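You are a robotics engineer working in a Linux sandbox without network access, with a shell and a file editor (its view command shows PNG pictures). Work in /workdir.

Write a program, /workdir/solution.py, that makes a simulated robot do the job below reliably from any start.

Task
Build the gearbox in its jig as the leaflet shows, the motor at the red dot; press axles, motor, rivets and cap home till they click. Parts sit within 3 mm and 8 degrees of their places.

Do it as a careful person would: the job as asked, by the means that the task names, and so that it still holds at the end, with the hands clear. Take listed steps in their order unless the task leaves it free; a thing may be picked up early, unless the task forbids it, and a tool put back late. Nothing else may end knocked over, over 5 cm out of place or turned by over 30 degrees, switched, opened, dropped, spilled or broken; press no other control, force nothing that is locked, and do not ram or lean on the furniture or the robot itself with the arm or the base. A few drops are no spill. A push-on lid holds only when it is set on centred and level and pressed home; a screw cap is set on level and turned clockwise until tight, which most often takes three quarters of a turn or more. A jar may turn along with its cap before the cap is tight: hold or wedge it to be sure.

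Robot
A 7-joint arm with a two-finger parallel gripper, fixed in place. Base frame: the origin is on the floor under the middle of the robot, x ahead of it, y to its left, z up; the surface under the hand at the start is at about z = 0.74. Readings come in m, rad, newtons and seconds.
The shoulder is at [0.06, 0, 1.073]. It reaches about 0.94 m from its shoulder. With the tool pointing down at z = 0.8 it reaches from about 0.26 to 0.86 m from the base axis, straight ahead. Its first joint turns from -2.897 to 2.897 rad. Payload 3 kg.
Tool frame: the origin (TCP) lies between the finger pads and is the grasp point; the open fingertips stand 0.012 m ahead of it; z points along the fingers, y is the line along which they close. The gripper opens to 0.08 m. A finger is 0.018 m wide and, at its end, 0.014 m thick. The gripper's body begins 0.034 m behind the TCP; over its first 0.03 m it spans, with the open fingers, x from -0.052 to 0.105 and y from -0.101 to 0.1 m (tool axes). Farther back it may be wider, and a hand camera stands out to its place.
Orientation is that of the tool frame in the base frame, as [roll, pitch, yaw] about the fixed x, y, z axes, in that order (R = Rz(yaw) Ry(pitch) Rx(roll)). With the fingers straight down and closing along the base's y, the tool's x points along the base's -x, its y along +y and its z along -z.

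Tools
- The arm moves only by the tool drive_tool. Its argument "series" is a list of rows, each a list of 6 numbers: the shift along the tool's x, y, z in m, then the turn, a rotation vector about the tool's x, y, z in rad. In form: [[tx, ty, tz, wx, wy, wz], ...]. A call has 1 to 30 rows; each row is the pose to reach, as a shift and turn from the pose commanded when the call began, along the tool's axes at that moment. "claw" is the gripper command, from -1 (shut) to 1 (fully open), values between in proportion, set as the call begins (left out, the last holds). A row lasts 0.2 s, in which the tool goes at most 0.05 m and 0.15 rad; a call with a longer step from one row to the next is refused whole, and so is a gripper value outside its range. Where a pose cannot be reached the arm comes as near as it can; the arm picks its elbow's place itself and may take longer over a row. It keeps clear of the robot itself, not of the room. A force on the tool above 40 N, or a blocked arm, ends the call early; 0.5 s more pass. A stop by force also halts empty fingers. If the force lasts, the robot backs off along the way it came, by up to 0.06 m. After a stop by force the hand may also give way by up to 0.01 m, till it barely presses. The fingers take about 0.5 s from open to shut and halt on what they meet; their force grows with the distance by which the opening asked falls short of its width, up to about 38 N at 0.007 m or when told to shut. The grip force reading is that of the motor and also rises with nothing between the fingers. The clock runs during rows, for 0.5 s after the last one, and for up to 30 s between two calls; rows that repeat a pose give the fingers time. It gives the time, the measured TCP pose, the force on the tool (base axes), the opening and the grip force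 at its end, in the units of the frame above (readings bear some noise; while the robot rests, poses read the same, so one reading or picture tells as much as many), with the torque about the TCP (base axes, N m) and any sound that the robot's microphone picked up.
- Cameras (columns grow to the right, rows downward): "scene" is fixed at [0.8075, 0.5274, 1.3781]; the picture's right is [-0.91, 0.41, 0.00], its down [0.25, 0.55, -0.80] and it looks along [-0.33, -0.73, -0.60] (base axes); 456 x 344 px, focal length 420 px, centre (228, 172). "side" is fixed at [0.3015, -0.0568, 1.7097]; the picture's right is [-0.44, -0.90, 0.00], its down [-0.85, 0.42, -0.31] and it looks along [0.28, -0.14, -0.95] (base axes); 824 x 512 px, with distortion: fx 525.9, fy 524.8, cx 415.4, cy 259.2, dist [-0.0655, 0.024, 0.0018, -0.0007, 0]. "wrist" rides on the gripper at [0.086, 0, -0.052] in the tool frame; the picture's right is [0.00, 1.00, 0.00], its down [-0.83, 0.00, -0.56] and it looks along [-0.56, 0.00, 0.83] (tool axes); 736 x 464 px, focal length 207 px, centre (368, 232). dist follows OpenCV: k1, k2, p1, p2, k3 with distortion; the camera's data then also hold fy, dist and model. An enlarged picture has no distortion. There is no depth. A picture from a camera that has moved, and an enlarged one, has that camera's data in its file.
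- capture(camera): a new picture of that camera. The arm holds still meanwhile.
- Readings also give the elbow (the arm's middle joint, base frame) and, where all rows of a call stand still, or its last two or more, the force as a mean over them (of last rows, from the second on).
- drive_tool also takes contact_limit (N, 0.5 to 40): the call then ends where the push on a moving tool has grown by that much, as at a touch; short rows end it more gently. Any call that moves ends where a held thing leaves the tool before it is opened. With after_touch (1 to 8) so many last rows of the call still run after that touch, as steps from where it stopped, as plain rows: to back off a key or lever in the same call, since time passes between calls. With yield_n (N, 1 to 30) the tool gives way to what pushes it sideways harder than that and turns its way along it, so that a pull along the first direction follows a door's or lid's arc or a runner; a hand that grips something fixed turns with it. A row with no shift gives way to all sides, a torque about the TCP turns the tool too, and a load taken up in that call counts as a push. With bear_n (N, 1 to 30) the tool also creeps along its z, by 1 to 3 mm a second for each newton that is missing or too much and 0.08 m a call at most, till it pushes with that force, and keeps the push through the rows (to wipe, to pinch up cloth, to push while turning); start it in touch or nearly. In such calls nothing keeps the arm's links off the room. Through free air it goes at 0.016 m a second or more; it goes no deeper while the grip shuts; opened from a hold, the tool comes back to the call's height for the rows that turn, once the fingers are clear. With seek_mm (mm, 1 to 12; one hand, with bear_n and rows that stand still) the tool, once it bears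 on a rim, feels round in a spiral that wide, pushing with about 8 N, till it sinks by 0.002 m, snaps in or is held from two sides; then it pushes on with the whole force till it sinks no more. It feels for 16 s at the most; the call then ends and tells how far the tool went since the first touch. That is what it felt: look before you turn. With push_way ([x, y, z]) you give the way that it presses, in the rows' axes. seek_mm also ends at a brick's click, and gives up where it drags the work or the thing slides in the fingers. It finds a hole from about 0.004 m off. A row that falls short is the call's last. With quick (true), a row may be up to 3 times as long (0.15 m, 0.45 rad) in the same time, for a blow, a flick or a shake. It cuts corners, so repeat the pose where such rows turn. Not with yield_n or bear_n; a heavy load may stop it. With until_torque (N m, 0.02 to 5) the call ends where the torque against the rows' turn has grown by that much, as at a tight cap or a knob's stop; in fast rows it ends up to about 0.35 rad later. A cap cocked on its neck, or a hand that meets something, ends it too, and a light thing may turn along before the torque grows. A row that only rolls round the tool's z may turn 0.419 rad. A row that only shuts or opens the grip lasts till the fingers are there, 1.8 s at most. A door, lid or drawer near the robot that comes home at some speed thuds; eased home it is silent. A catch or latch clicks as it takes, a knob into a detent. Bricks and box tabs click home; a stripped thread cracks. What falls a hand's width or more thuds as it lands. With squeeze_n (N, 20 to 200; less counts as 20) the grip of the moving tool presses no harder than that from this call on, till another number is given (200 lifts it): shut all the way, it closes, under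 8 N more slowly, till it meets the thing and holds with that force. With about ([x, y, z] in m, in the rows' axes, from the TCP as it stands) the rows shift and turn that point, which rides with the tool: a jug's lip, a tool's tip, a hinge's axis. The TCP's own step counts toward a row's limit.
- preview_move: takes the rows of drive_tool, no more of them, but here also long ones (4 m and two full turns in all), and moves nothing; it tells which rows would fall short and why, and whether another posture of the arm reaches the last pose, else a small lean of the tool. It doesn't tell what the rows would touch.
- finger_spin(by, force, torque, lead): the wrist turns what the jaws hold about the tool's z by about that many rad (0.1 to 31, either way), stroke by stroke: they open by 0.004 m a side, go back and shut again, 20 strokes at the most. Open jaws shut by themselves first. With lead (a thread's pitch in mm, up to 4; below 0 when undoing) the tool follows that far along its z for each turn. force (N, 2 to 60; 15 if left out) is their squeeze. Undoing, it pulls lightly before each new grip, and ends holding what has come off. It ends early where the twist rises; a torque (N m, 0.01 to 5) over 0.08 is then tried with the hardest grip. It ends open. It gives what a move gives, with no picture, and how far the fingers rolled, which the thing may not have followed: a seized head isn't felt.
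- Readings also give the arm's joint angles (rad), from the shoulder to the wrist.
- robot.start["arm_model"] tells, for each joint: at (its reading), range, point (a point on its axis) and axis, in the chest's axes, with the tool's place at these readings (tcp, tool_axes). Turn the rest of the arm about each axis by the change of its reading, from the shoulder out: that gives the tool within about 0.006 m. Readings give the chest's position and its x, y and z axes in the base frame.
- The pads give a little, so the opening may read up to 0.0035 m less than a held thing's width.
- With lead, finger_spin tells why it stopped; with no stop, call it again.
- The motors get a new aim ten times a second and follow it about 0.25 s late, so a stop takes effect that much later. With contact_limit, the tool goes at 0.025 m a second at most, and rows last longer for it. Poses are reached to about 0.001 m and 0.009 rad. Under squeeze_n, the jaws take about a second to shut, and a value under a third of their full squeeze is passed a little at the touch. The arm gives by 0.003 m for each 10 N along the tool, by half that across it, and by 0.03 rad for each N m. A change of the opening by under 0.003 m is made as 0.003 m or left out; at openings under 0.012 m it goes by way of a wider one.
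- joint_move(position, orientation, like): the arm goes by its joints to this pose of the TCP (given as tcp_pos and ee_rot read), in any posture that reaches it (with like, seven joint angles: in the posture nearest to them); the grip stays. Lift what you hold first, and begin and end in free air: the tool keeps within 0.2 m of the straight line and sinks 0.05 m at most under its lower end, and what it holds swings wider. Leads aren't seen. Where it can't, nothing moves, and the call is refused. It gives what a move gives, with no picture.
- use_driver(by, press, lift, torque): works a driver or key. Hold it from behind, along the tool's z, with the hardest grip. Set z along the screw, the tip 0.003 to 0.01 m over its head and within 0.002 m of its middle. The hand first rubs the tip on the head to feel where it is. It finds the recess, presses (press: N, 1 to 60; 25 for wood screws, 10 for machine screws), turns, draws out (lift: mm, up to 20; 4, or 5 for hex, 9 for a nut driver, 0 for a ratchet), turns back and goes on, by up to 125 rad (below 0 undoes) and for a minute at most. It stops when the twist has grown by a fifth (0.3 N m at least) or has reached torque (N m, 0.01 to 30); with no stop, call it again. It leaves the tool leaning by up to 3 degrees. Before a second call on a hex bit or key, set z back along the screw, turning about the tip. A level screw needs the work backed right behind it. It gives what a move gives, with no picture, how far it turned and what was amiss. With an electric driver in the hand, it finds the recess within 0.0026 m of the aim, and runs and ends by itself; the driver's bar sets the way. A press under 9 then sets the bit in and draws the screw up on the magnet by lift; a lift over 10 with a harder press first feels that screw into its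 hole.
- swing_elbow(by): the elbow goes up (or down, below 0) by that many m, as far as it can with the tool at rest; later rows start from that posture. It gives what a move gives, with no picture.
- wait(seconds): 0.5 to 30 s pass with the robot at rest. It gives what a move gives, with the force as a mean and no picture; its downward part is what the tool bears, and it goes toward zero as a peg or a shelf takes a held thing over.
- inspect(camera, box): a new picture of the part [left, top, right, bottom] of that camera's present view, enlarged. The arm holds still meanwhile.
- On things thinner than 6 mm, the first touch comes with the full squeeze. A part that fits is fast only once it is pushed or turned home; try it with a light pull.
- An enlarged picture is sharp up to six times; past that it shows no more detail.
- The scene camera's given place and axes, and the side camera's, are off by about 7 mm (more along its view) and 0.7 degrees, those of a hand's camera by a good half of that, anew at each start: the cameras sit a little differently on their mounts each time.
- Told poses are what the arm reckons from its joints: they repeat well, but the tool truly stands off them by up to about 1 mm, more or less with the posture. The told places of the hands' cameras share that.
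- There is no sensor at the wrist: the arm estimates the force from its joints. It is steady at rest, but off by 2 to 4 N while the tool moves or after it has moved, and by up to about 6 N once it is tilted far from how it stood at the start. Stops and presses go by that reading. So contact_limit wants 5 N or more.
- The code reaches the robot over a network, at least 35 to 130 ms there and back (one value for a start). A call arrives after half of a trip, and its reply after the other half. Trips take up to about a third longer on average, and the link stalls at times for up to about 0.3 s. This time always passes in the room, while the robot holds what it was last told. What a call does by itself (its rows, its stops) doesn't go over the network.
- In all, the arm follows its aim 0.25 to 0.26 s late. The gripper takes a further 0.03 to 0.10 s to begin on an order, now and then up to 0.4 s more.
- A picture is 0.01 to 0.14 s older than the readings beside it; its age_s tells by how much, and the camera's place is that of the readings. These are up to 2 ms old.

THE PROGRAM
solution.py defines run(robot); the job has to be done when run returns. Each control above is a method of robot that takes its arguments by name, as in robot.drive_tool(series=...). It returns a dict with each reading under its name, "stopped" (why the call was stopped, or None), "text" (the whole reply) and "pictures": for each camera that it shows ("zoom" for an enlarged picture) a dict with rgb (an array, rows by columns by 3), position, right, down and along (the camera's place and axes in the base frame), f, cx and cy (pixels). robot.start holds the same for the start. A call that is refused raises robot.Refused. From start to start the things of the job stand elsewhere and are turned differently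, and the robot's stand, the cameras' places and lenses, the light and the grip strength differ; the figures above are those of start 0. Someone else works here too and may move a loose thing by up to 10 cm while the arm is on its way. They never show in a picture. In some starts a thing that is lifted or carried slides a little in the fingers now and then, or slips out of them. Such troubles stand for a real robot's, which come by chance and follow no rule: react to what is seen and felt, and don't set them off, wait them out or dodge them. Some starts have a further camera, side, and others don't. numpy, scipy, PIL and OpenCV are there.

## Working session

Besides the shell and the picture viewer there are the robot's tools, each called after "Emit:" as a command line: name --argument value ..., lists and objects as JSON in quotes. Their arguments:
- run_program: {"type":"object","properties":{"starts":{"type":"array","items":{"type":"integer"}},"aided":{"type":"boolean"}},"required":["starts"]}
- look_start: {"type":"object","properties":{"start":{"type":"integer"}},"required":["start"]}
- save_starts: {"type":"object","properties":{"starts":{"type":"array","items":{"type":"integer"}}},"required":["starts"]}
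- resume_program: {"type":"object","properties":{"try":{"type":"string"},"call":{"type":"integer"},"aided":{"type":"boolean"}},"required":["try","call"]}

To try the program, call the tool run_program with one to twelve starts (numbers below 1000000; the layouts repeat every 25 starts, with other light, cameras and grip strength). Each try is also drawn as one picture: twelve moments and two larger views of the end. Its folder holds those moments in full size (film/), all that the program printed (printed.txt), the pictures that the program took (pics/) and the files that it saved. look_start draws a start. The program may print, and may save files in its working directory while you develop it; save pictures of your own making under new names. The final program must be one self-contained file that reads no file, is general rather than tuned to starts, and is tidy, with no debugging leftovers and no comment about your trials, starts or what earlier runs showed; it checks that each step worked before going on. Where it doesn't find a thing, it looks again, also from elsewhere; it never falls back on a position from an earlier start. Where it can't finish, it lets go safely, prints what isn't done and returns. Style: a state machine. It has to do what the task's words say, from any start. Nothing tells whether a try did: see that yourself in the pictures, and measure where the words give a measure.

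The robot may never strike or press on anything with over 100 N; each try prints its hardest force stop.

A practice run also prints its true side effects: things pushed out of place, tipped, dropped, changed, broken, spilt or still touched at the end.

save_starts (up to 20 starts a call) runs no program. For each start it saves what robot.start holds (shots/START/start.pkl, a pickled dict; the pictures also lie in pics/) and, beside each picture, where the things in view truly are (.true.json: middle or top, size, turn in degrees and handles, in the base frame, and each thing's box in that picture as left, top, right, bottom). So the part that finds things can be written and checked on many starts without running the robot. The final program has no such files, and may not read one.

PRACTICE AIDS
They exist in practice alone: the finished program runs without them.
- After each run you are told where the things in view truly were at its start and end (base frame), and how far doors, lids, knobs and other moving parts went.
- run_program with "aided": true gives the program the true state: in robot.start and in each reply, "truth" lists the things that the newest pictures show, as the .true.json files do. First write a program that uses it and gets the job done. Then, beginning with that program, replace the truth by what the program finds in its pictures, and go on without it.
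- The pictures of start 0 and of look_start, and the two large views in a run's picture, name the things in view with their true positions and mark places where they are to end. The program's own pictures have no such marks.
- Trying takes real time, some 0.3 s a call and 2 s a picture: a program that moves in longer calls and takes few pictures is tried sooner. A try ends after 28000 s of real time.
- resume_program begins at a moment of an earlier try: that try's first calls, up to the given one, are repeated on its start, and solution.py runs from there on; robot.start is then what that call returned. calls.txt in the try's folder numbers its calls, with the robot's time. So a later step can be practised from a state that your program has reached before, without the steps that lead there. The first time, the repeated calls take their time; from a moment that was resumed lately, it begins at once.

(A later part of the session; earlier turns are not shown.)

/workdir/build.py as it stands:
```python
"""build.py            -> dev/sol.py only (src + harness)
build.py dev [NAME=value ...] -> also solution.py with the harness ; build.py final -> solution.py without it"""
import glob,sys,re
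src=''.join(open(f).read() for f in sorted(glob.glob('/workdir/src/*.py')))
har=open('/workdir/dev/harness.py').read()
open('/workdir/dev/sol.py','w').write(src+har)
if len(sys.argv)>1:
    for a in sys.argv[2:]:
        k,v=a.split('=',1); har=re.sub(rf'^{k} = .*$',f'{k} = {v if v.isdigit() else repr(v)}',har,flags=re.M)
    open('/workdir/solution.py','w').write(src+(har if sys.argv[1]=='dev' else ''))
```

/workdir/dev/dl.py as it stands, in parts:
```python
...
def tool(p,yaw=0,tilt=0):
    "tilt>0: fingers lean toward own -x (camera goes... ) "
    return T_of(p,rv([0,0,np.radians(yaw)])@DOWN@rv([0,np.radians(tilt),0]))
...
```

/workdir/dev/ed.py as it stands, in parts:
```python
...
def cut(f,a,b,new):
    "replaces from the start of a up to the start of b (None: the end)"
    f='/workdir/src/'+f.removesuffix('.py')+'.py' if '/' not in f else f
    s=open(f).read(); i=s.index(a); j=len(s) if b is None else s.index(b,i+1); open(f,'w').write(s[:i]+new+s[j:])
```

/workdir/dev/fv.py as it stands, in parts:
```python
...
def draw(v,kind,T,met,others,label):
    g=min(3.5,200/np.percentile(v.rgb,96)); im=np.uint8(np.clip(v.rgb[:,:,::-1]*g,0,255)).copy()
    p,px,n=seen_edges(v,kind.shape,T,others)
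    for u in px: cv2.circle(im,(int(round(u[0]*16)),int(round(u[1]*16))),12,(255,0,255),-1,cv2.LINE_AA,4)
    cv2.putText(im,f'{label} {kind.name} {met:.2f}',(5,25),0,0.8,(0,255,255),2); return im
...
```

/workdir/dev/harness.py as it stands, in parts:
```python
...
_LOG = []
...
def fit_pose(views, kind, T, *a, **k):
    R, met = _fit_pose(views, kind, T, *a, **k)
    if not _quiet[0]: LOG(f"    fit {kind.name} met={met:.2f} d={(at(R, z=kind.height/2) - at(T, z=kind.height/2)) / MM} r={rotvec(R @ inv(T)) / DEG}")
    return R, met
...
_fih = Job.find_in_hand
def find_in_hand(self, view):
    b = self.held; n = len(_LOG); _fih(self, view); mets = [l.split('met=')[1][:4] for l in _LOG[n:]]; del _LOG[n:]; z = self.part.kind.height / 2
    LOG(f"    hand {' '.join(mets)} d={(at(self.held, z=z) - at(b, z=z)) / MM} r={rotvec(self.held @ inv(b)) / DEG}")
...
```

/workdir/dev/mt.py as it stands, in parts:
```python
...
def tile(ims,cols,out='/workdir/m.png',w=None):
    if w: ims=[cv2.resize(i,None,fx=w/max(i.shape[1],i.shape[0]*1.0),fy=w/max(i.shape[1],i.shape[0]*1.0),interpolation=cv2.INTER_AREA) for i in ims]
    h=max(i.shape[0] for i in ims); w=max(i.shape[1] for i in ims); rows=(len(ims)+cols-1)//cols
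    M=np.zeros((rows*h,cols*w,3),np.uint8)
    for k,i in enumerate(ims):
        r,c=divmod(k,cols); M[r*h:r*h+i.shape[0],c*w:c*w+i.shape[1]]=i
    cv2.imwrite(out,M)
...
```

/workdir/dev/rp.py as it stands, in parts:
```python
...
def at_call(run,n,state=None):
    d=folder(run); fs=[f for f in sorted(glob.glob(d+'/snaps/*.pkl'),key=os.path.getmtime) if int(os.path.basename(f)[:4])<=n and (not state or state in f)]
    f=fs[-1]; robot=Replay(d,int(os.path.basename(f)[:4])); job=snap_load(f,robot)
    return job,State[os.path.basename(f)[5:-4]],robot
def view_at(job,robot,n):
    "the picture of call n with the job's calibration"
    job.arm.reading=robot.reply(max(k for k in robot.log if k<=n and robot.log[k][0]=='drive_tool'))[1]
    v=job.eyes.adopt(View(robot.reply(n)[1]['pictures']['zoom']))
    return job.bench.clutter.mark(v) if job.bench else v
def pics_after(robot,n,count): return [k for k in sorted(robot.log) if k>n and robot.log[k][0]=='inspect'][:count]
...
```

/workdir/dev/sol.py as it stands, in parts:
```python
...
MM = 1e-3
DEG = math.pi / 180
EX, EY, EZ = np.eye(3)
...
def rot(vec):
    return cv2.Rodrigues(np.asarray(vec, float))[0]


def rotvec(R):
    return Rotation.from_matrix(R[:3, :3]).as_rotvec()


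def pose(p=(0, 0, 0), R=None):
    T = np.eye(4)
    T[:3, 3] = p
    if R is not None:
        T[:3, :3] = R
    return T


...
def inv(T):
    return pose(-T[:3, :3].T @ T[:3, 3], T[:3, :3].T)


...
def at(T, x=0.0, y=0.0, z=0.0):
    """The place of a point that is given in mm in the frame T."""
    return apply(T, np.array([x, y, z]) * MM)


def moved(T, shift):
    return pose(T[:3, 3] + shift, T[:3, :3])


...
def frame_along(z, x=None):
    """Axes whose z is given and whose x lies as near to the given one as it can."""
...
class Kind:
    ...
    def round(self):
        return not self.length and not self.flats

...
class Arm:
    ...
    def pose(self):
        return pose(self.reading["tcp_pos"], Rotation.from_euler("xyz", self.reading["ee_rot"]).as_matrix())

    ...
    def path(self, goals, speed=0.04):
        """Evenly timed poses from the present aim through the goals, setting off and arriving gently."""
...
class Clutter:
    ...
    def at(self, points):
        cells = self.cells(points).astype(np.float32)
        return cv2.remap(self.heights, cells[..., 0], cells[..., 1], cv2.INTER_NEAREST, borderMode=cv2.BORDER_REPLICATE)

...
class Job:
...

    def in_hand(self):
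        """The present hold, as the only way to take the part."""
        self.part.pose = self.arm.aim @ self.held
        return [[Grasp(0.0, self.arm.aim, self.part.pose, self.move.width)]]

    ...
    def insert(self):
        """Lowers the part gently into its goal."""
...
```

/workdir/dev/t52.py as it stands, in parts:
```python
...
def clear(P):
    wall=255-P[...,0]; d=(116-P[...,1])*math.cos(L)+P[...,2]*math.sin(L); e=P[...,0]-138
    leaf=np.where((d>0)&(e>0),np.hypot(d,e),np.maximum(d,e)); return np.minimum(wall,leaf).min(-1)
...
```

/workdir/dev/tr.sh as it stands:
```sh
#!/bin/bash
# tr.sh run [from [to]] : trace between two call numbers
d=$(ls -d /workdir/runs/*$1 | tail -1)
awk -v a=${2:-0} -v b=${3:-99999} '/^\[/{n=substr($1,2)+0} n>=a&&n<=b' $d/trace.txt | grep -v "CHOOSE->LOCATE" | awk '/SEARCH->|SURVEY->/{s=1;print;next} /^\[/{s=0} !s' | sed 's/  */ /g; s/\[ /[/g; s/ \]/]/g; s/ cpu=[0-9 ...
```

```bash
cd /workdir && cat dev/t85.py dev/rp.py dev/fv.py; cat dev/harness.py | head -120; sed -n 60,176p src/c_models.py
```

```text
import glob,re,os,collections,numpy as np
G=collections.defaultdict(list); H=collections.defaultdict(list)
for d in sorted(glob.glob('/workdir/runs/03[3-7]_start*')):
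    if not os.path.exists(d+'/trace.txt'): continue
    L=open(d+'/trace.txt').read().split('\n'); w=None
    for i,l in enumerate(L):
        m=re.match(r'\[(\d+)\] PLAN->PICK (.*?) b=.* w=([\d.]+) rough=(\w+)',l)
        if m: w=float(m[3]); rough=m[4]
        m=re.match(r'\[(\d+)\] PICK->(CARRY|INSERT) (.*?) b=.* gap=([\d.]+)',l)
        if m and rough=='False' and w: G[m[3],w].append((round(float(m[4])-w,1),d[-8:]+':'+m[1]))
        m=re.match(r'\[(\d+)\] ALIGN->(\w+) (.*?) b=',l)
        if m:
            h=next((x for x in L[i+1:i+4] if 'hand' in x),None)
            if h:
                s=[float(x) for x in h.split('hand')[1].split('d=')[0].split()]; best=max(s[-3:]); H[m[3]].append((best if best>s[0]+.08 else s[0],d[-8:]+':'+m[1]))
for k,v in sorted(G.items()):
    v.sort(); print(k,len(v),'min',v[0],'med',v[len(v)//2][0],'top',v[-3:])
for k,v in sorted(H.items()):
    v.sort(); print(k,len(v),'med',v[len(v)//2][0],[x for x in v if x[0]<.66][:9], np.percentile([x[0] for x in v],10).round(2))
"offline replay: job,state,robot = at_call('015_start0', n) loads the last snapshot at or before call n"
from mt import *
import sol,glob,os,time,truth
from sol import _LOG,snap_load,traced
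class Replay:
    class Refused(Exception): pass
    def __init__(s,d,n):
        s.d,s.n,s.t=d,n,0; s.log=pickle.load(open(d+'/log.pkl','rb'))
        ks=[k for k in sorted(s.log) if s.log[k][0]=='inspect']; fs=sorted(glob.glob(d+'/pics/*_zoom.png'),key=lambda f:int(os.path.basename(f).split('_')[0])); s.files=dict(zip(ks[::-1],fs[::-1])) if len(fs)>len(ks) else dict(zip(ks,fs))
        if os.path.exists(d+'/start.pkl'): s.start=pickle.load(open(d+'/start.pkl','rb'))
    def reply(s,n):
        name,kw,r=s.log[n]; r=dict(r)
        if r.get('pictures'): r['pictures']={c:{**p,'rgb':cv2.imread(s.files[n])[:,:,::-1].copy()} for c,p in r['pictures'].items()}
        return name,r
    def __getattr__(s,name):
        def call(**kw):
            while True:
                s.n+=1; nm,r=s.reply(s.n)
                if nm==name: s.t=r.get('time',s.t); return r
                if name=='drive_tool':
                    s.n-=1; return s.reply(max(k for k in s.log if k<=s.n and s.log[k][0]==name))[1]
        return call
def folder(run): return sorted(glob.glob(f'/workdir/runs/*{run}'))[-1]
def at_call(run,n,state=None):
    d=folder(run); fs=[f for f in sorted(glob.glob(d+'/snaps/*.pkl'),key=os.path.getmtime) if int(os.path.basename(f)[:4])<=n and (not state or state in f)]
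    f=fs[-1]; robot=Replay(d,int(os.path.basename(f)[:4])); job=snap_load(f,robot)
    return job,State[os.path.basename(f)[5:-4]],robot
def view_at(job,robot,n):
    "the picture of call n with the job's calibration"
    job.arm.reading=robot.reply(max(k for k in robot.log if k<=n and robot.log[k][0]=='drive_tool'))[1]
    v=job.eyes.adopt(View(robot.reply(n)[1]['pictures']['zoom']))
    return job.bench.clutter.mark(v) if job.bench else v
def pics_after(robot,n,count): return [k for k in sorted(robot.log) if k>n and robot.log[k][0]=='inspect'][:count]
def show_log():
    print('\n'.join(_LOG)); _LOG.clear()
"fv.py run call[:STATE]...: replays that state offline and draws every fit"
from rp import *
ims=[]; rec=[]; base=sol.fit_pose
def hook(views,kind,T,spread,widths,others=(),**k):
    R,met=base(views,kind,T,spread,widths,others,**k)
    if not sol._quiet[0]: rec.append((views,kind,R,met,others))
    return R,met
sol.fit_pose=hook; ib=sol.identify
def hook2(kind,centre,views,others,*a,**k):
    s,T=ib(kind,centre,views,others,*a,**k); rec.append((views,kind,T,s,[o.solid for o in others])); return s,T
sol.identify=hook2
def draw(v,kind,T,met,others,label):
    g=min(3.5,200/np.percentile(v.rgb,96)); im=np.uint8(np.clip(v.rgb[:,:,::-1]*g,0,255)).copy()
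    p,px,n=seen_edges(v,kind.shape,T,others)
    for u in px: cv2.circle(im,(int(round(u[0]*16)),int(round(u[1]*16))),12,(255,0,255),-1,cv2.LINE_AA,4)
    cv2.putText(im,f'{label} {kind.name} {met:.2f}',(5,25),0,0.8,(0,255,255),2); return im
if __name__=='__main__':
    for a in sys.argv[2:]:
        n,_,s=a.partition(':'); rec=[]; job,st,robot=at_call(sys.argv[1],int(n),s or None)
        try: traced(job,st,robot,False)
        except Exception as e: print('stopped',repr(e))
        show_log()
        for views,kind,T,met,others in rec:
            for v in views: ims.append(draw(v,kind,T,met,others,a))
    tile(ims,3 if len(ims)>4 or len(ims)==3 else 2,w=int(os.environ.get('PW',620)))


# ---- development harness (not part of the final program)
import pickle, time, os, sys, traceback, io
np.set_printoptions(precision=2, suppress=True, linewidth=170)
_G = globals()
def _named():
    d = {}
    for k, v in list(_G.items()):
        if isinstance(v, (Kind, Shape, Step)) or isinstance(v, type) and v.__module__ == __name__: d[k] = v
        if k in ('SLEEVES', 'STEPS'):
            for i, x in enumerate(v): d[f'{k}{i}'] = x
    return d
def snap_dump(job, path):
    import copy
    ids = {id(v): k for k, v in _named().items()}; ids[id(job.robot)] = 'robot'
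    for views in (job.first_views, job.views):
        if views:
            if not hasattr(views[0], 'file'):
                views[0].file = os.path.basename(path)[:4] + '.views'; vs = [copy.copy(v) for v in views]
                for v in vs: [v.__dict__.pop(k, 0) for k in ('light', 'labels')]; v.weight = np.float32(1); v.hand = []; v.rgb = cv2.imencode('.png', v.rgb)[1]
                pickle.dump([v.__dict__ for v in vs], open('snaps/' + views[0].file, 'wb')); views[0].file = os.path.abspath('snaps/' + views[0].file)
            ids[id(views)] = views[0].file
    class P(pickle.Pickler):
        def persistent_id(self, o): return ids.get(id(o))
    lens = job.eyes.lens; rgb = lens.rgb; lens.rgb = None; rd = job.arm.reading; job.arm.reading = {k: v for k, v in rd.items() if k != 'pictures'}
    with open(path, 'wb') as f: P(f).dump(job)
    lens.rgb = rgb; job.arm.reading = rd
def snap_load(path, robot):
    d = _named(); d['robot'] = robot
    class U(pickle.Unpickler):
        def persistent_load(self, k):
            if k not in d:
                d[k] = [View.__new__(View) for _ in range(9)]; f = os.path.dirname(path) + '/' + os.path.basename(k)
                f = f if os.path.exists(f) else max(__import__('glob').glob(os.path.dirname(path) + '/../../*' + os.path.dirname(path)[:-6].split('_')[-1] + '/snaps/' + os.path.basename(k)))
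                for v, s in zip(d[k], pickle.load(open(f, 'rb'))): v.__dict__.update(s); v.rgb = cv2.imdecode(v.rgb, 1)
                d[k][0].__dict__.pop('file', 0)
            return d[k]
    job = U(open(path, 'rb')).load()
    for o, k, v in ((job, 'first_views', []), (job, 'views', []), (job, 'mislaid', set()), (job, 'raked', None), (job, 'suspects', []), (job.arm, 'asked', 0.0), (job.bench, 'spares', {}), (job.bench, 'failed', [])):
        if o and not hasattr(o, k): setattr(o, k, v)
    if isinstance(job.mislaid, set): job.mislaid = {k: job.arm.pose[:3, 3] for k in job.mislaid}
    return job
class Recorder:
    def __init__(s, robot, n=0): s._r, s.start, s.Refused, s.n, s.log, s.t = robot, robot.start, robot.Refused, n, {}, 0
    def __getattr__(s, name):
        def call(**kw):
            r = getattr(s._r, name)(**kw); s.n += 1; s.t = r.get('time', s.t)
            keep = dict(r)
            if r.get('pictures'): keep['pictures'] = {c: {k: v for k, v in p.items() if k != 'rgb'} for c, p in r['pictures'].items()}
            s.log[s.n] = (name, kw, keep)
            if name == 'joint_move': LOG(f"    #{s.n} joint_move {r.get('stopped')} q={np.array(r['joint angles'])}")
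            if name == 'drive_tool' and (r.get('stopped') or r.get('heard') or 'bear_n' in kw or r['force'][2] > 6):
                LOG(f"    #{s.n} {[f'{k}={v}' for k, v in kw.items() if k not in ('series', 'push_way')]} {str(r.get('stopped') or '')[:40][11:]} {r.get('heard') or ''} p={np.array(r['tcp_pos'])*1000} F={np.round(r['force'])} {r.get('the tool went since the first touch') or ''}")
            return r
        return call
_LOG = []
def LOG(*a): _LOG.append(' '.join(map(str, a)))
def describe(job):
    p = job.part
    if not p or not job.bench: return ''
    s = f"{p.kind.name} b={apply(inv(job.bench.board.pose), p.middle) / MM} t{tilt_of(p.pose) / DEG:.0f}"
    if p.kind is job.step.kind:
        o = job.offset_from_seat()
        if o[0] < 10: s += f" seat{np.array(o)}"
    return s
_fit_pose, _identify = fit_pose, identify
_quiet = [0]
def fit_pose(views, kind, T, *a, **k):
    R, met = _fit_pose(views, kind, T, *a, **k)
    if not _quiet[0]: LOG(f"    fit {kind.name} met={met:.2f} d={(at(R, z=kind.height/2) - at(T, z=kind.height/2)) / MM} r={rotvec(R @ inv(T)) / DEG}")
    return R, met
def identify(kind, centre, *a, **k):
    _quiet[0] += 1; s, T = _identify(kind, centre, *a, **k); _quiet[0] -= 1
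    if k.get('close', True): LOG(f"    identify {kind.name} score={s:.2f} d={(at(T, z=kind.height/2) - centre) / MM} tilt={tilt_of(T) / DEG:.0f}")
    return s, T
_fih = Job.find_in_hand
def find_in_hand(self, view):
    b = self.held; n = len(_LOG); _fih(self, view); mets = [l.split('met=')[1][:4] for l in _LOG[n:]]; del _LOG[n:]; z = self.part.kind.height / 2
    LOG(f"    hand {' '.join(mets)} d={(at(self.held, z=z) - at(b, z=z)) / MM} r={rotvec(self.held @ inv(b)) / DEG}")
Job.find_in_hand = find_in_hand
_register = Bench.register
def register(self, views, fixture):
    C, met = _register(self, views, fixture); c = fixture.pose[:3, 3]
    LOG(f"    register met={met:.2f} d={(apply(C, c) - c) / MM} r={heading(C) / DEG:.2f}"); return C, met
Bench.register = register
def traced(job, state, robot, save=True):
    if save: snap_dump(job, f'snaps/{robot.n:04d}_{state.name}.pkl')
    t = time.process_time(); n = robot.n; at_ = len(_LOG)
    nxt = job.enter(state)
    extra = ''
    if state is State.PLAN and job.move:
        m = job.move; put = m.spot @ inv(m.part) @ m.tool; c = inv(m.tool) @ m.part
        extra = f" goal={m.goal.name if m.goal else 'rake'} cost={m.cost:.1f} w={m.width:.1f} rough={m.rough} tilt {angle_between(m.tool[:3, 2], -EZ) / DEG:.0f}->{angle_between(put[:3, 2], -EZ) / DEG:.0f} lift={(m.spot[2, 3] - m.goal.seat[2, 3]) / MM if m.goal else 0:.1f} mid={at(c, z=job.part.kind.height / 2) / MM}"
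    if state is State.PICK: extra = f" gap={job.arm.gap / MM:.1f}"
    if state in (State.SURVEY, State.SEARCH) and job.bench:
        extra = ' ' + '; '.join(f"{p.kind.name}{np.round(apply(inv(job.bench.board.pose), p.middle) / MM).astype(int)}{f'{p.score:.2f}'[1:] if p.score < 1 else ''}" for p in job.bench.loose) + f" fix={job.eyes.fix[:3, 3] / MM}{rotvec(job.eyes.fix) / DEG}"
    _LOG.insert(at_, f"[{n}] {state.name}->{nxt.name} {describe(job)}{extra} q3={job.arm.reading['joint angles'][2]:.2f} cpu={time.process_time() - t:.1f} t={robot.t:.0f}")
    return nxt
RESUME = None
STOP_AFTER = 99
def run(robot):
    os.makedirs('snaps', exist_ok=True); t0 = time.process_time(); counts = Counter()
    if RESUME:
        robot = Recorder(robot, int(os.path.basename(RESUME)[:4])); job = snap_load(RESUME, robot); state = State[os.path.basename(RESUME)[5:-4]]
    else:
        pickle.dump(robot.start, open('start.pkl', 'wb')); robot = Recorder(robot); job = Job(robot); state = State.SURVEY
    try:
        while state is not State.DONE:
            counts[state.name] += 1
            state = traced(job, state, robot)
            open('trace.txt', 'w').write('\n'.join(_LOG) + '\n')
            if job.bench and len(job.bench.built) >= STOP_AFTER and state is State.CHOOSE: state = State.FINISH
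    except Exception:
        LOG(traceback.format_exc()); print(traceback.format_exc()[-500:])
    open('trace.txt', 'w').write('\n'.join(_LOG) + '\n'); pickle.dump(robot.log, open('log.pkl', 'wb'))
    print('built', len(job.bench.built) if job.bench else 0, 'cpu', round(time.process_time() - t0), {k: counts[k] for k in ('SEARCH', 'LOCATE', 'PICK', 'PRESS')})
    return shape


def rest_shape():
    shape = Shape(1.5, "beige").box((-48, 48), (-8, 8), (0, 9))
    for side in SIDES:
        shape.box((30.5 * side, 38.5 * side), (-32, 32), (0, 9))
    return shape


def wheel_shape(colour):
    return Shape(0.8, colour).cone(16.75, 0, 3, outline=False).cone(19, 0, 3, outline=False)


def with_shaft(shape):
    return shape.cone(3.9, 3, 27).cone(2.5, 27, 33)


def axle_shape():
    shape = Shape(0.6, "pale", "thin").cone(0.8, 0, 0.7, r1=1.5).cone(1.5, 32.3, 33, r1=0.8)
    return shape.paint(*MIRROR).cone(1.5, 0.7, 32.3, rims=NO_RIMS)


def motor_shape():
    shape = Shape(0.7, "pale").barrel(10.1, 7.2, 26.7, 31.7).cone(3, 31.7, 33.3)
    for side in SIDES:
        for x in SIDES:
            shape.line((x, 6 * side, 31.9), (x, 6 * side, 34.7))
    shape.paint(*MIRROR).barrel(10.1, 7.2, 7.2, 26.7, rims=BOTTOM_ONLY)
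    return shape.paint("brass", "yellow").cone(5.6, 0, 4.9, rims=NO_RIMS)


def rivet_shape():
    shape = Shape(0.5, "dark").cone(1.05, 0, 0.8, r1=1.85, rims=BOTTOM_ONLY).cone(1.85, 0.8, 9, rims=NO_RIMS)
    return shape.cone(4.95, 9, 15).cone(4.95, 15, 16, r1=3.95, rims=TOP_ONLY)


@dataclass(eq=False)
class Kind:
    """A sort of thing. Its z points up in the gearbox, from its underside."""
    name: str
    shape: Shape
    height: float = 0.0
    width: float = 0.0      # between the pads
    band: tuple = ()        # the stretch of z that the pads may hold
    length: float = 0.0     # of the flat sides that the pads hold; 0 for a small part
    shelf: float = 0.0      # the top of a wheel that the fingers must stay above
    flips: bool = False     # alike at both ends
    flats: bool = False     # a small part that is not round
    glint: tuple = ()       # the pale streak on a mirror-like part that lies: its x upward, half its width, its ends
    toothed: Shape = None   # a gear's shape with its teeth
    pitch: float = 0.0      # the turn in degrees after which the teeth repeat

    @property
    def round(self):
        return not self.length and not self.flats

    @property
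    def tipping(self):
        """The tilt from which it still falls back onto its underside."""
        return math.atan2(self.shape.corners[:, 0].max() / MM, self.height / (5 if self.shelf else 2))

    @cached_property
    def radius(self):
        """Of the ball about its middle that holds it, in m."""
        return float(np.linalg.norm(self.shape.corners - EZ * self.height / 2 * MM, axis=1).max())


@dataclass(eq=False)
class Thing:
    kind: Kind
    pose: np.ndarray
    score: float = 1.0      # how sure it is that it is there

    @property
    def middle(self):
        return at(self.pose, z=self.kind.height / 2)

    @property
    def solid(self):
        return self.kind.shape, self.pose

    @property
    def blocks(self):
        return [apply(self.pose, block) for block in self.kind.shape.blocks]

    def hides(self, points, eye):
        return self.kind.shape.hides(apply(inv(self.pose), points), apply(inv(self.pose), eye))


def sleeve(colour, height):
    shape = Shape(0.5, colour).cone(5, 0, height).ring(2.7, 0).ring(2.7, height)
    return Kind(colour + " sleeve", shape, height, 9.6, (0, height), flips=True)


BOARD, JIG, REST = Kind("board", board_shape()), Kind("jig", jig_shape()), Kind("plate rest", rest_shape())
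CASE = Kind("case", case_shape(), 34, 54, (1, 14), length=110)
POST = Kind("post", Shape().cone(5.5, 25, 34), 34, 11, (25, 34), shelf=25)
PLATE = Kind("plate", plate_shape(), 3, 54, (0, 3), length=136)
AXLE = Kind("axle", axle_shape(), 33, 3, (1, 32), flips=True, glint=(0, 1.2, 1, 32))
GUARD = Kind("room round an axle", Shape().cone(3, 0, 34.5))
GEAR = Kind("white gear", wheel_shape("pale").cone(4.75, 3, 7.5, outline=False).ring(7, 7.5).ring(1.7, 7.5),
            7.5, 10.5, (3, 7.5), shelf=3, toothed=Shape(0.8).teeth(36, 0, 3, 0.5).teeth(12, 3, 7.5).ring(1.7, 7.5), pitch=30)
OUTPUT = Kind("output gear", with_shaft(wheel_shape("orange")), 33, 7.8, (3, 27), shelf=3,
              toothed=with_shaft(Shape(0.8).teeth(36, 0, 3)), pitch=10)
WHEEL = Kind("wheel", GEAR.shape, 7.5, 35, (0, 3))
MOTOR = Kind("motor", motor_shape(), 32, 20, (8, 31.5), flats=True, glint=(7.2, 6.5, 7.5, 26.7))
SLEEVES = [sleeve("red", 16), sleeve("yellow", 12), sleeve("blue", 8)]
RIVET = Kind("rivet", rivet_shape(), 16, 9.5, (9, 16))
ROLLER = Kind("roller", Shape(0.8, "dark").cone(10.9, 0, 12).ring(4.6, 0).ring(4.6, 12), 12, 21, (0, 12), flips=True)
CAP = Kind("cap", Shape(0.6, "green").cone(7, 0, 8).cone(7, 8, 9, r1=6, rims=TOP_ONLY).ring(2.7, 0), 9, 14, (0, 8.5))

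# A finger, with x outward from its pad and y toward its tip: what it hides, and the edges that show best.
FINGER = Shape().box((0, 14.5), (-6.5, 11.5), (-9, 9)).prism([(8, -6), (12, -40), (28, -40), (28, -20), (15, -5)], -11, 11)
PALM = Shape().box((-53, 22), (-104, 104), (-100, -34))
```

```bash
cd /workdir/dev && python t85.py | cut -c1-260
```

```text
('axle', 3.0) 104 min (-1.4, '_start15:197') med -1.0 top [(-0.6, 'start203:130'), (-0.5, '_start24:74'), (-0.5, '_start24:74')]
('blue sleeve', 9.6) 24 min (-1.3, '3_start7:333') med -0.8 top [(-0.6, 'start205:30'), (-0.5, 'start205:369'), (-0.5, 'start208:312')]
('cap', 14.0) 22 min (-1.6, '_start15:657') med -1.1 top [(-0.9, 'start211:907'), (-0.7, '6_start1:374'), (-0.7, 'start205:693')]
('case', 54.0) 26 min (-0.8, '3_start7:30') med -0.6 top [(-0.4, 'start205:58'), (-0.4, 'start208:56'), (-0.4, 'start211:34')]
('motor', 20.0) 72 min (-2.5, '_start23:259') med -1.3 top [(-0.9, '6_start1:268'), (-0.9, '6_start1:285'), (-0.6, 'start208:38')]
('motor', 32.0) 2 min (-0.6, '_start22:280') med -0.5 top [(-0.6, '_start22:280'), (-0.5, 'start205:250')]
('output gear', 7.8) 22 min (-1.0, '_start19:253') med -0.8 top [(-0.5, '_start24:206'), (-0.5, '_start24:287'), (-0.5, 'start203:234')]
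('plate', 54.0) 32 min (-1.0, '_start23:373') med -0.4 top [(-0.2, '_start18:338'), (-0.2, '_start18:378'), (-0.2, '_start22:415')]
('red sleeve', 9.6) 26 min (-1.3, '_start23:276') med -0.9 top [(-0.4, '_start22:344'), (-0.4, '_start24:275'), (-0.4, '_start24:371')]
('rivet', 9.5) 223 min (-9.5, '6_start1:442') med -1.0 top [(-0.5, '6_start1:471'), (-0.5, '_start24:477'), (0.0, 'start211:619')]
('rivet', 16.0) 13 min (-0.9, '_start15:581') med -0.8 top [(-0.7, '4_start0:484'), (-0.7, '_start15:484'), (-0.7, '_start15:614')]
('roller', 21.0) 21 min (-0.6, 'start204:517') med 0.0 top [(0.1, '4_start0:565'), (0.1, 'start211:888'), (0.3, 'start203:600')]
('white gear', 10.5) 64 min (-1.3, '_start15:140') med -0.8 top [(-0.4, '6_start1:183'), (-0.4, '_start22:201'), (-0.4, 'start203:177')]
('yellow sleeve', 9.6) 21 min (-1.1, '_start23:311') med -0.8 top [(-0.5, 'start208:293'), (-0.4, '4_start0:291'), (-0.1, 'start203:321')]
axle 98 med 0.88 [] 0.75
blue sleeve 35 med 0.89 [(0.47, 'start211:419'), (0.52, 'start211:413'), (0.56, '4_start0:317'), (0.56, '4_start0:321'), (0.56, '4_start0:324'), (0.56, '_start15:340'), (0.58, 'start211:406'), (0.6, 'start211:410'), (0.61, 'start211:416')] 0.56
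cap 17 med 0.89 [] 0.85
case 26 med 0.75 [(0.65, 'start203:74')] 0.69
motor 39 med 0.68 [(0.55, 'start203:51'), (0.59, '_start23:231'), (0.59, '_start23:234'), (0.64, '4_start2:270'), (0.64, 'start204:359'), (0.64, 'start205:271'), (0.65, '_start22:319'), (0.65, 'start203:260'), (0.65, 'start208:249')] 0.64
output gear 21 med 0.73 [] 0.7
plate 34 med 0.89 [] 0.85
red sleeve 21 med 0.94 [] 0.9
rivet 159 med 0.91 [(0.39, '_start18:482'), (0.4, 'start211:637'), (0.45, 'start211:629'), (0.52, '_start19:524'), (0.52, '_start19:532'), (0.52, 'start211:626'), (0.53, '_start19:540')] 0.83
roller 18 med 0.72 [(0.65, '_start23:677')] 0.69
white gear 65 med 0.85 [] 0.82
yellow sleeve 21 med 0.92 [] 0.88
```

```bash
cd /workdir && cat dev/ed.py && cat > /tmp/e1.py <<'EOF'
import sys; sys.path.insert(0,'/workdir/dev')
from ed import *
cut('j_job','    def find_in_hand(self, view):','    def in_hand(self):','''    def find_in_hand(self, view):
        """Measures how the part sits between the fingers, where it may have slid or swung. Tells how well it matches."""
        kind, T, axes = self.part.kind, view.tool @ self.held, frame_along(-EZ, view.tool[:3, 0])

        def fitted(kind, start, widths, spread=(0.6, 0.3, 1.5, 0.7, 4, 0.7)):
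            found, met = fit_pose([view], kind, start, spread, widths, axes=axes)
            return found, met - 0.004 * max(np.linalg.norm(rotvec(found @ inv(T))) / DEG - 3, 0)

        stayed = fitted(kind, T, (1.2, 0.8, 0.5, 0.35, 0.25, 0.15), (0.4, 0.3, 1.5, 0.5, 1, 0.5))
        pads, plain = pose(at(view.tool, z=6)), replace(kind, toothed=None, pitch=0)
        swings = (0, 8, -8, 16, -16, 24, -24, 32, -32) if stayed[1] < 0.7 else (0,)
        starts = [moved(pads @ pose(R=rot(axes[:, 1] * swing * DEG)) @ inv(pads) @ T, -EZ * depth * MM)
                  for swing in swings for depth in (-7.5, -5, -2.5, 0, 2.5, 5, 8)]
        rough = sorted((fitted(plain, start, (1.2, 0.8, 0.5)) for start in starts), key=second)
        slid = max((fitted(kind, start, (0.6, 0.35, 0.25, 0.15)) for start, _ in rough[-3:]), key=second)
        found, met = slid if slid[1] > stayed[1] + 0.08 else stayed
        if met > 0.3:
            self.held = inv(view.tool) @ found
        return met

''')
EOF
python /tmp/e1.py && python - <<'EOF'
import re
p='/workdir/dev/harness.py'; s=open(p).read()
s=s.replace("b = self.held; n = len(_LOG); _fih(self, view); mets = [l.split('met=')[1][:4] for l in _LOG[n:]]; del _LOG[n:]; z = self.part.kind.height / 2","b = self.held; n = len(_LOG); met = _fih(self, view); mets = [l.split('met=')[1][:4] for l in _LOG[n:]]; mets = mets[:1] + mets[-3:]; del _LOG[n:]; z = self.part.kind.height / 2")
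s=s.replace("""r={rotvec(self.held @ inv(b)) / DEG}")\nJob.find_in_hand""","""r={rotvec(self.held @ inv(b)) / DEG} met={met:.2f}"); return met\nJob.find_in_hand""")
s=s.replace("(job.arm, 'asked', 0.0),","(job.arm, 'asked', 0.0), (job.arm, 'blocked', False),")
open(p,'w').write(s)
EOF
python build.py && cat > dev/t88.py <<'EOF'
"t88.py run:call ...: in-hand fit at ALIGN, drawn"
from fv import *
ims=[]
for a in sys.argv[1:]:
    run,n=a.split(':'); n=int(n)
    job,st,robot=at_call(run,n,'ALIGN'); ks=pics_after(robot,n,2); v=view_at(job,robot,ks[1])
    t=time.process_time(); met=job.find_in_hand(v); print(a,job.part.kind.name,_LOG[-1],round(time.process_time()-t,1)); _LOG.clear()
    ims.append(draw(v,job.part.kind,v.tool@job.held,met,(),a[4:]))
tile(ims,3,w=480)
EOF
cd dev && python -u t88.py 037_start211:406 034_start0:317 034_start15:340 034_start23:353 034_start15:635 037_start205:395 036_start19:524 037_start211:626 033_start18:482
```

```text
def sub(f,a,b,n=1):
    f='/workdir/src/'+f.removesuffix('.py')+'.py' if '/' not in f else f
    s=open(f).read(); assert s.count(a)>=1,(f,a); open(f,'w').write(s.replace(a,b) if n==0 else s.replace(a,b,n))
def cut(f,a,b,new):
    "replaces from the start of a up to the start of b (None: the end)"
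    f='/workdir/src/'+f.removesuffix('.py')+'.py' if '/' not in f else f
    s=open(f).read(); i=s.index(a); j=len(s) if b is None else s.index(b,i+1); open(f,'w').write(s[:i]+new+s[j:])Traceback (most recent call last):
  File "/workdir/dev/t88.py", line 7, in <module>
    t=time.process_time(); met=job.find_in_hand(v); print(a,job.part.kind.name,_LOG[-1],round(time.process_time()-t,1)); _LOG.clear()
                                                                               ^^^^
NameError: name '_LOG' is not defined. Did you mean: 'LOG'?
```

```bash
cd /workdir/dev && sed -i 's/^ims=\[\]$/ims=[]; _LOG=sol._LOG/' t88.py && python -u t88.py 037_start211:406 034_start0:317 034_start15:340 034_start23:353 034_start15:635 037_start205:395 036_start19:524 037_start211:626 033_start18:482
```

```text
037_start211:406 blue sleeve     hand 0.46 0.94 0.94 0.94 d=[-0.044 -0.053 -2.486] r=[-0.043  0.037 -0.001] met=0.94 0.5
034_start0:317 blue sleeve     hand 0.36 0.92 0.92 0.92 d=[-0.187  0.095 -2.942] r=[ 0.959  0.573 -0.002] met=0.92 0.4
034_start15:340 blue sleeve     hand 0.40 0.88 0.88 0.88 d=[ 0.081  0.102 -3.707] r=[ 0.508 -0.404  0.005] met=0.88 0.5
034_start23:353 blue sleeve     hand 0.45 0.88 0.88 0.88 d=[ 0.111 -0.014 -2.923] r=[-0.681 -0.549  0.051] met=0.88 0.4
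034_start15:635 rivet     hand 0.36 0.41 0.00 0.00 d=[ 0.135  0.143 -0.593] r=[ 0.01  -0.346  0.   ] met=0.36 0.4
037_start205:395 plate     hand 0.24 0.91 0.91 0.91 d=[-0.285  0.057 -0.009] r=[-0.593 16.317 -0.254] met=0.86 1.0
036_start19:524 rivet     hand 0.52 0.48 0.51 0.49 d=[ 0.11  -0.009 -0.312] r=[-0.012 -1.09  -0.   ] met=0.52 0.7
037_start211:626 rivet     hand 0.43 0.43 0.44 0.45 d=[-0.025  0.09  -0.016] r=[ 0.124  0.188 -0.104] met=0.43 0.6
033_start18:482 rivet     hand 0.39 0.83 0.84 0.83 d=[-0.627 -0.053 -3.598] r=[0.411 0.302 0.001] met=0.84 0.6
```

View /workdir/m.png

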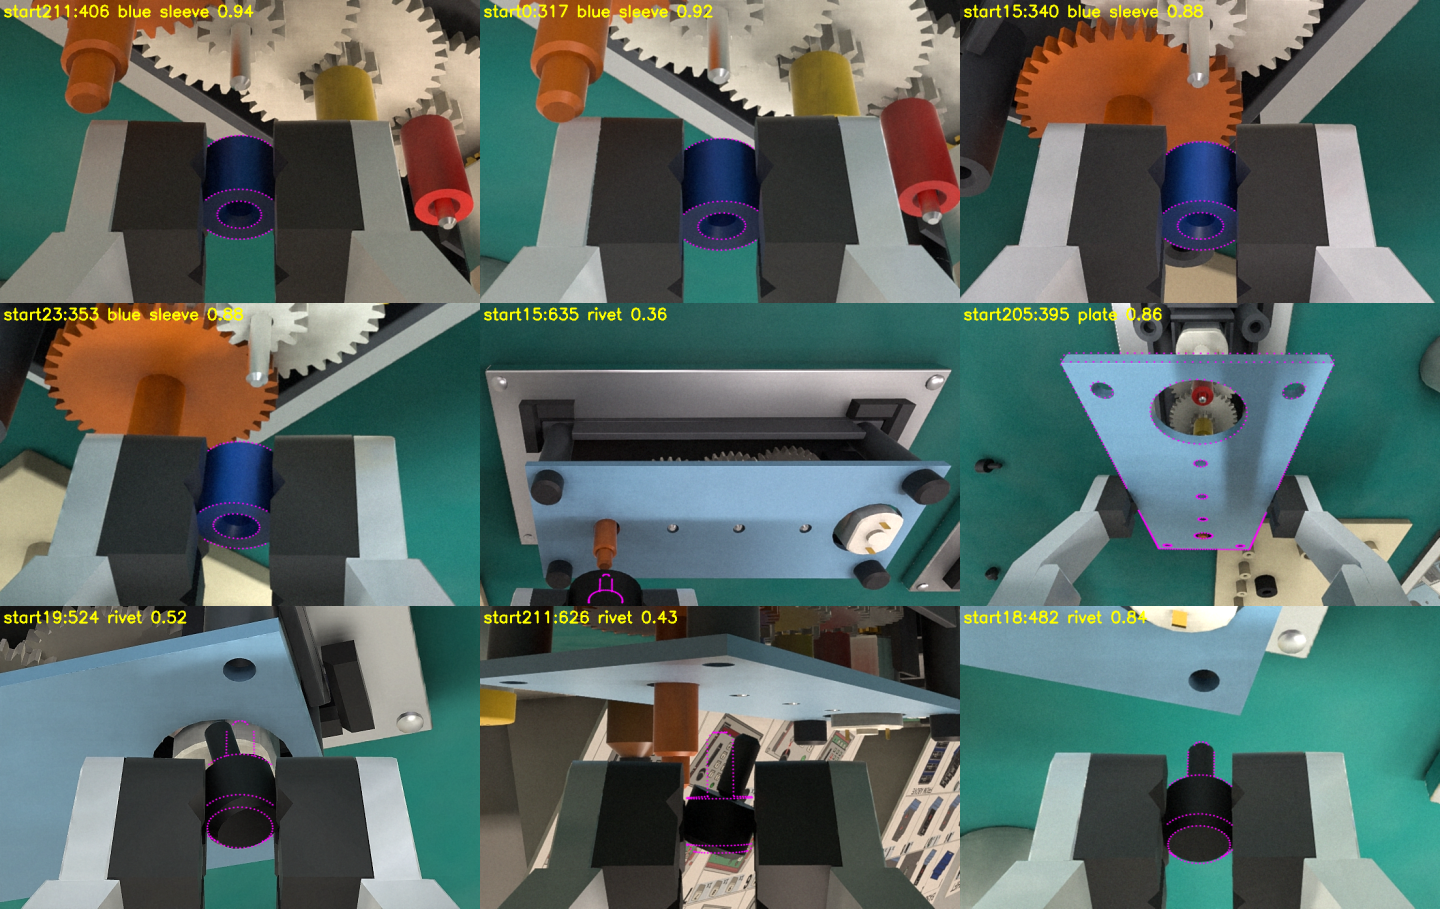

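```bash
cd /workdir/dev && cat > t89.py <<'EOF'
import glob,re,os,collections,sys
C=collections.Counter(); ex=collections.defaultdict(list)
for d in sorted(glob.glob('/workdir/runs/'+sys.argv[1]+'_start*')):
    if not os.path.exists(d+'/trace.txt'): continue
    n=0
    for l in open(d+'/trace.txt'):
        m=re.match(r'\[(\d+)\] (\w+)->(\w+) (.*?) b=',l)
        if not m: continue
        if m[2]=='PICK': n=0; c0=m[1]
        if m[2]=='INSERT':
            if m[3]=='ALIGN': n+=1
            else:
                C[n,m[3]=='WITHDRAW']+=1
                if n: ex[n,m[3]=='WITHDRAW'].append(f'{d[-12:].lstrip("/s")}:{c0} {m[4]}')
for k in sorted(C): print(k,C[k],ex[k][:14])
EOF
python t89.py '03[3-7]' | cut -c1-600
```

```text
(0, False) 674 []
(1, False) 3 ['037_start209:38 case', '037_start211:619 rivet', '037_start211:685 rivet']
(2, False) 3 ['034_start2:123 axle', '036_start18:411 rivet', '036_start24:164 axle']
(5, False) 1 ['036_start19:517 rivet']
(10, False) 1 ['033_start23:537 rivet']
(11, False) 1 ['037_start211:753 rivet']
(11, True) 2 ['036_start1:517 rivet', '037_start211:753 rivet']
```

```bash
cd /workdir && W=170 dev/tr.sh 037_start209 120 420 | grep -v "^    " | cut -c1-150 | head -90; sed -n 1,60p src/c_models.py
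```

```text
[120] SEARCH->CHOOSE axle b=[-257.24 -99.89 52.56] t0 seat[0.34 24.05 0.23] axle[-18 -58 22]; plate[67 -268 11]; output gear[62 34 21].90; white gear[
[138] LOCATE->PLAN axle b=[-264.63 -107.08 12.68] t90 t=274
 register met=0.85 d=[0.18 0.2 0.06] r=-0.10
 identify axle score=0.59 d=[0.26 -0.03 -2.62] tilt=90
[142] PLAN->CHOOSE axle b=[-264.63 -107.08 12.68] t90 t=274
[142] LOCATE->PLAN axle b=[-17.7 -58.2 22.99] t0 t=309
 identify axle score=0.72 d=[-0.2 -0.3 0.49] tilt=0
[146] PLAN->PICK axle b=[-17.7 -58.2 22.99] t0 goal=seat cost=0.0 w=3.0 rough=False tilt 0->0 lift=0.0 mid=[0. -0. 15.5] t=309
[146] PICK->CARRY axle b=[-17.7 -58.2 22.99] t0 gap=2.2 t=324
 fit axle met=0.88 d=[-0.19 0.22 -0.07] r=[0.07 -0.03 -0.]
[152] CARRY->ALIGN axle b=[-17.7 -58.2 22.99] t0 t=328
[153] ALIGN->INSERT axle b=[-257.25 -100.17 51.97] t0 seat[0.18 23.46 0.12] t=330
 register met=0.79 d=[-0.39 -0.76 -0.14] r=-0.18
 hand 0.93 0.97 0.92 0.68 0.73 0.60 0.78 0.94 d=[0. -0.05 -0.03] r=[0.06 0.03 -0.]
[156] INSERT->PRESS axle b=[-257.25 -100.17 51.97] t0 seat[0.18 23.46 0.12] t=337
 #157 ['contact_limit=7'] row 8: the force on the tool p=[621.6 130.3 796.7] F=[0. 1. 2.] 
 #160 ['contact_limit=7'] row 9: the force on the tool p=[620.8 130.7 785.2] F=[0. 0. 2.] 
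[160] PRESS->RELEASE axle b=[-257.25 -100.17 51.97] t0 seat[0.18 23.46 0.12] t=341
 #161 [] p=[620.9 130.5 785.] F=[-0. 1. 11.] 
 #162 [] snap p=[620.9 130.9 783.8] F=[-0. -0. 16.] 
[163] RELEASE->CHECK axle b=[-257.23 -100.55 28.75] t0 seat[0.4 0.25 0.39] t=344
[165] CHECK->CHOOSE axle b=[-257.07 -100.18 28.51] t0 seat[0. 0. 0.] t=344
 register met=0.80 d=[-0.27 -0.84 -0.45] r=0.03
 fit axle met=0.95 d=[0.03 -0.02 0.16] r=[-0.11 -0.13 0.]
[167] LOCATE->PLAN axle b=[-264.67 -107.17 12.69] t90 t=352
 register met=0.89 d=[0.29 -0.17 0.09] r=0.08
 identify axle score=0.61 d=[-0.09 0.04 0.01] tilt=90
[171] PLAN->CHOOSE axle b=[-264.67 -107.17 12.69] t90 t=352
[171] LOCATE->PLAN axle b=[-265.1 -107.12 13.26] t90 t=391
 register met=0.82 d=[0.35 -1. -0.02] r=0.03
 identify axle score=0.51 d=[0.05 0.43 0.56] tilt=90
[176] PLAN->CHOOSE axle b=[-265.1 -107.12 13.26] t90 t=391
[176] LOCATE->PLAN axle b=[-264.75 -107.19 12.89] t90 t=430
 register met=0.87 d=[0.35 -0.09 -0.28] r=0.02
 identify axle score=0.59 d=[-0.06 -0.36 -0.37] tilt=90
[181] PLAN->CHOOSE axle b=[-264.75 -107.19 12.89] t90 t=430
[181] LOCATE->PLAN axle b=[-264.79 -107.13 13.02] t90 t=465
 register met=0.89 d=[0.33 -0.03 -0.12] r=0.05
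 identify axle score=0.63 d=[0.06 0.04 0.13] tilt=90
[185] PLAN->CHOOSE axle b=[-264.79 -107.13 13.02] t90 t=465
[185] LOCATE->SEARCH axle b=[-264.79 -107.13 13.02] t90 t=465
[185] SEARCH->CHOOSE axle b=[-264.79 -107.13 13.02] t90 plate[67 -268 11]; output gear[62 34 21].90; white gear[-76 55 18].73; white gear[-25 55 18].7
[203] LOCATE->CHOOSE axle b=[-265.82 -106.18 14.14] t90 t=540
 register met=0.86 d=[0.41 -0.71 -0.06] r=0.05
 identify axle score=0.46 d=[-0.68 0.39 -2.53] tilt=90
[207] LOCATE->PLAN axle b=[-341.35 -81.15 24.] t34 t=548
 register met=0.83 d=[0.08 -0.84 -0.21] r=0.11
 identify axle score=0.70 d=[-3.48 18.8 -4.07] tilt=34
[211] PLAN->CHOOSE axle b=[-341.35 -81.15 24.] t34 t=548
[211] LOCATE->CHOOSE axle b=[-341.35 -81.15 24.] t34 t=585
 register met=0.78 d=[0.25 -0.2 -0.57] r=0.17
 identify axle score=0.44 d=[3.04 -3.06 -5.31] tilt=41
[215] LOCATE->CHOOSE axle b=[-273.11 -75.7 29.34] t90 t=593
 register met=0.87 d=[0.42 0.17 -0.07] r=0.06
 identify axle score=0.33 d=[-8.99 13.45 8.06] tilt=28
[219] LOCATE->SEARCH axle b=[-307.48 -91.52 47.5] t60 t=605
 register met=0.81 d=[0.04 -1. -0.25] r=-0.05
 identify axle score=0.43 d=[-16.6 -5.41 -0.43] tilt=3
[223] SEARCH->CHOOSE axle b=[-307.48 -91.52 47.5] t60 plate[67 -268 11]; output gear[62 34 21].90; white gear[-76 55 18].73; white gear[-25 55 18].72;
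[241] LOCATE->PLAN axle b=[-352.79 -138.62 15.] t47 t=650
 register met=0.81 d=[-0.17 -1.26 -0.46] r=-0.19
 identify axle score=0.58 d=[4.39 5.56 15.13] tilt=47
[245] PLAN->PICK axle b=[-352.79 -138.62 15.] t47 goal=aside cost=11.3 w=24.9 rough=True tilt 0->0 lift=2.1 mid=[-1.5 0. 5.7] t=650
[245] PICK->LOCATE axle b=[-352.79 -138.62 15.] t47 gap=30.9 t=675
 fit axle met=0.39 d=[-2.6 -2.15 -0.08] r=[-0.1 0.15 1.39]
[252] LOCATE->SEARCH axle b=[-352.79 -138.62 15.] t47 t=683
 register met=0.81 d=[-0.15 -1.1 -0.17] r=-0.10
 identify axle score=0.48 d=[-0.74 -10.93 15.26] tilt=40
[256] SEARCH->CHOOSE axle b=[-352.79 -138.62 15.] t47 plate[67 -268 11]; output gear[62 34 21].90; white gear[-76 55 18].73; white gear[-25 55 18].72;
[274] LOCATE->CHOOSE axle b=[-357.67 -65.14 14.93] t45 t=734
 register met=0.76 d=[0.77 -0.3 -0.42] r=0.13
 identify axle score=0.41 d=[15.18 -3.64 2.21] tilt=18
[279] LOCATE->CHOOSE axle b=[-423.38 -182.67 1.82] t90 t=744
 identify axle score=0.64 d=[14.47 -13.83 -1.64] tilt=90
[283] LOCATE->CHOOSE axle b=[22.99 -262.45 19.57] t30 t=754
 identify axle score=0.38 d=[7.66 1.7 -10.3] tilt=49
[287] LOCATE->PLAN axle b=[63.64 31.74 16.52] t0 t=762
 identify axle score=0.64 d=[-7.71 1.36 2.25] tilt=0
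[291] PLAN->PICK axle b=[63.64 31.74 16.52] t0 goal=aside cost=12.9 w=11.2 rough=True tilt 15->15 lift=1.5 mid=[-0. -0. 19.87] t=762
[291] PICK->LOCATE axle b=[63.64 31.74 16.52] t0 gap=16.9 t=795
 fit axle met=0.00 d=[0.25 0.88 0.] r=[-0.02 0. 0.]
[294] LOCATE->PLAN axle b=[64.57 32.74 16.51] t0 t=805
 identify axle score=0.64 d=[1. -0.93 -9.91] tilt=0
[299] PLAN->PICK axle b=[64.57 32.74 16.51] t0 goal=aside cost=12.9 w=11.1 rough=True tilt 15->15 lift=1.5 mid=[-0. 0. 19.86] t=805
[299] PICK->LOCATE axle b=[64.57 32.74 16.51] t0 gap=16.9 t=838
 fit axle met=0.00 d=[-0.14 0.92 -0.] r=[-0.02 -0. 0.]
[302] LOCATE->PLAN axle b=[62.95 33.43 17.12] t0 t=848
 identify axle score=0.68 d=[0.69 1.62 0.61] tilt=0
[307] PLAN->LOCATE output gear b=[61.96 34.27 21.37] t0 t=848
[307] LOCATE->PLAN output gear b=[61.37 33.62 22.44] t0 t=883
# ---------------------------------------------------------------- the kit (sizes in mm)

AXLE_X = (-30, -6, 18, 42)
BOSS_TOPS = (10, 14, 18, 22)
POSTS = ((-60.5, -21), (-60.5, 21), (60.5, -21), (60.5, 21))
MOTOR_X = -53
AXLE_CUPS = [(-126 + 36 * i, -58) for i in range(4)]
RIVET_CUPS = [(18 + 36 * i, -58) for i in range(4)]
GEAR_PEGS = [(-125 + 50 * i, 55) for i in range(4)]
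MOTOR_RING = (-125, -2)
JIG_TOP = 8
RED_DOT = (-82.7, 0, JIG_TOP)
LEAFLET_LEAN = 28 * DEG
SIDES = (-1, 1)
TOP_ONLY, BOTTOM_ONLY, NO_RIMS = (False, True), (True, False), (False, False)
MIRROR = ("pale", "beige", "mat", "dark")


def board_shape():
    shape = Shape(2.0, "beige").box((-155, 155), (-85, 85), (0, 6))
    for place in AXLE_CUPS:
        shape.cone(5.5, 6, 17, *place).ring(2.36, 17, *place)
    for place in RIVET_CUPS:
        shape.cone(4.4, 6, 18, *place).ring(2.4, 18, *place)
    for place in GEAR_PEGS:
        shape.cone(5.8, 6, 14, *place)
    return shape.paint("beige", "dark").cone(9.4, 6, 17, *MOTOR_RING).ring(6.4, 17, *MOTOR_RING)


def jig_shape():
    shape = Shape(2.0, "pale").box((-87.5, 87.5), (-45.5, 45.5), (0, 8))
    shape.paint("red").cone(4, 7, 8, RED_DOT[0], rims=TOP_ONLY, outline=False).paint("dark", "pale")
    for x, y in itertools.product(SIDES, SIDES):
        for chamfer, zs, rims in ((0, (8, 12), BOTTOM_ONLY), (2, (12, 14), TOP_ONLY)):
            shape.box((54.4 * x, 75.4 * x), ((27.4 + chamfer) * y, 34.4 * y), zs, rims=rims)
            shape.box(((68.4 + chamfer) * x, 75.4 * x), (13.4 * y, 34.4 * y), zs, rims=rims)
    return shape


def case_shape():
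    shape = Shape(1.5, "dark").box((-68, 68), (-27, 27), (0, 4))
    shape.box((65.2, 68), (-16, 16), (4, 14), rims=TOP_ONLY)
    shape.box((-64.7, -61), (-10.3, 10.3), (4, 25), rims=TOP_ONLY, uprights=())
    for side in SIDES:
        shape.box((-55, 55), (24.2 * side, 27 * side), (4, 14), rims=TOP_ONLY)
        shape.box((-61, -48), (10.3 * side, 13 * side), (4, 25), rims=TOP_ONLY)
    for place in POSTS:
        shape.cone(5.5, 4, 34, *place).ring(3.1, 34, *place)
    for x, top in zip(AXLE_X, BOSS_TOPS):
        shape.cone(4.1, 4, top, x).ring(2.45, top, x)
    return shape


def plate_shape():
    shape = Shape(1.5, "sky").box((-68, 68), (-27, 27), (0, 3)).ring(11.63, 3, -52).ring(4.76, 3, AXLE_X[3])
    for place in POSTS:
        shape.ring(2.36, 3, *place)
    for x in AXLE_X[:3]:
        shape.ring(2.03, 3, x)
    return shape
```

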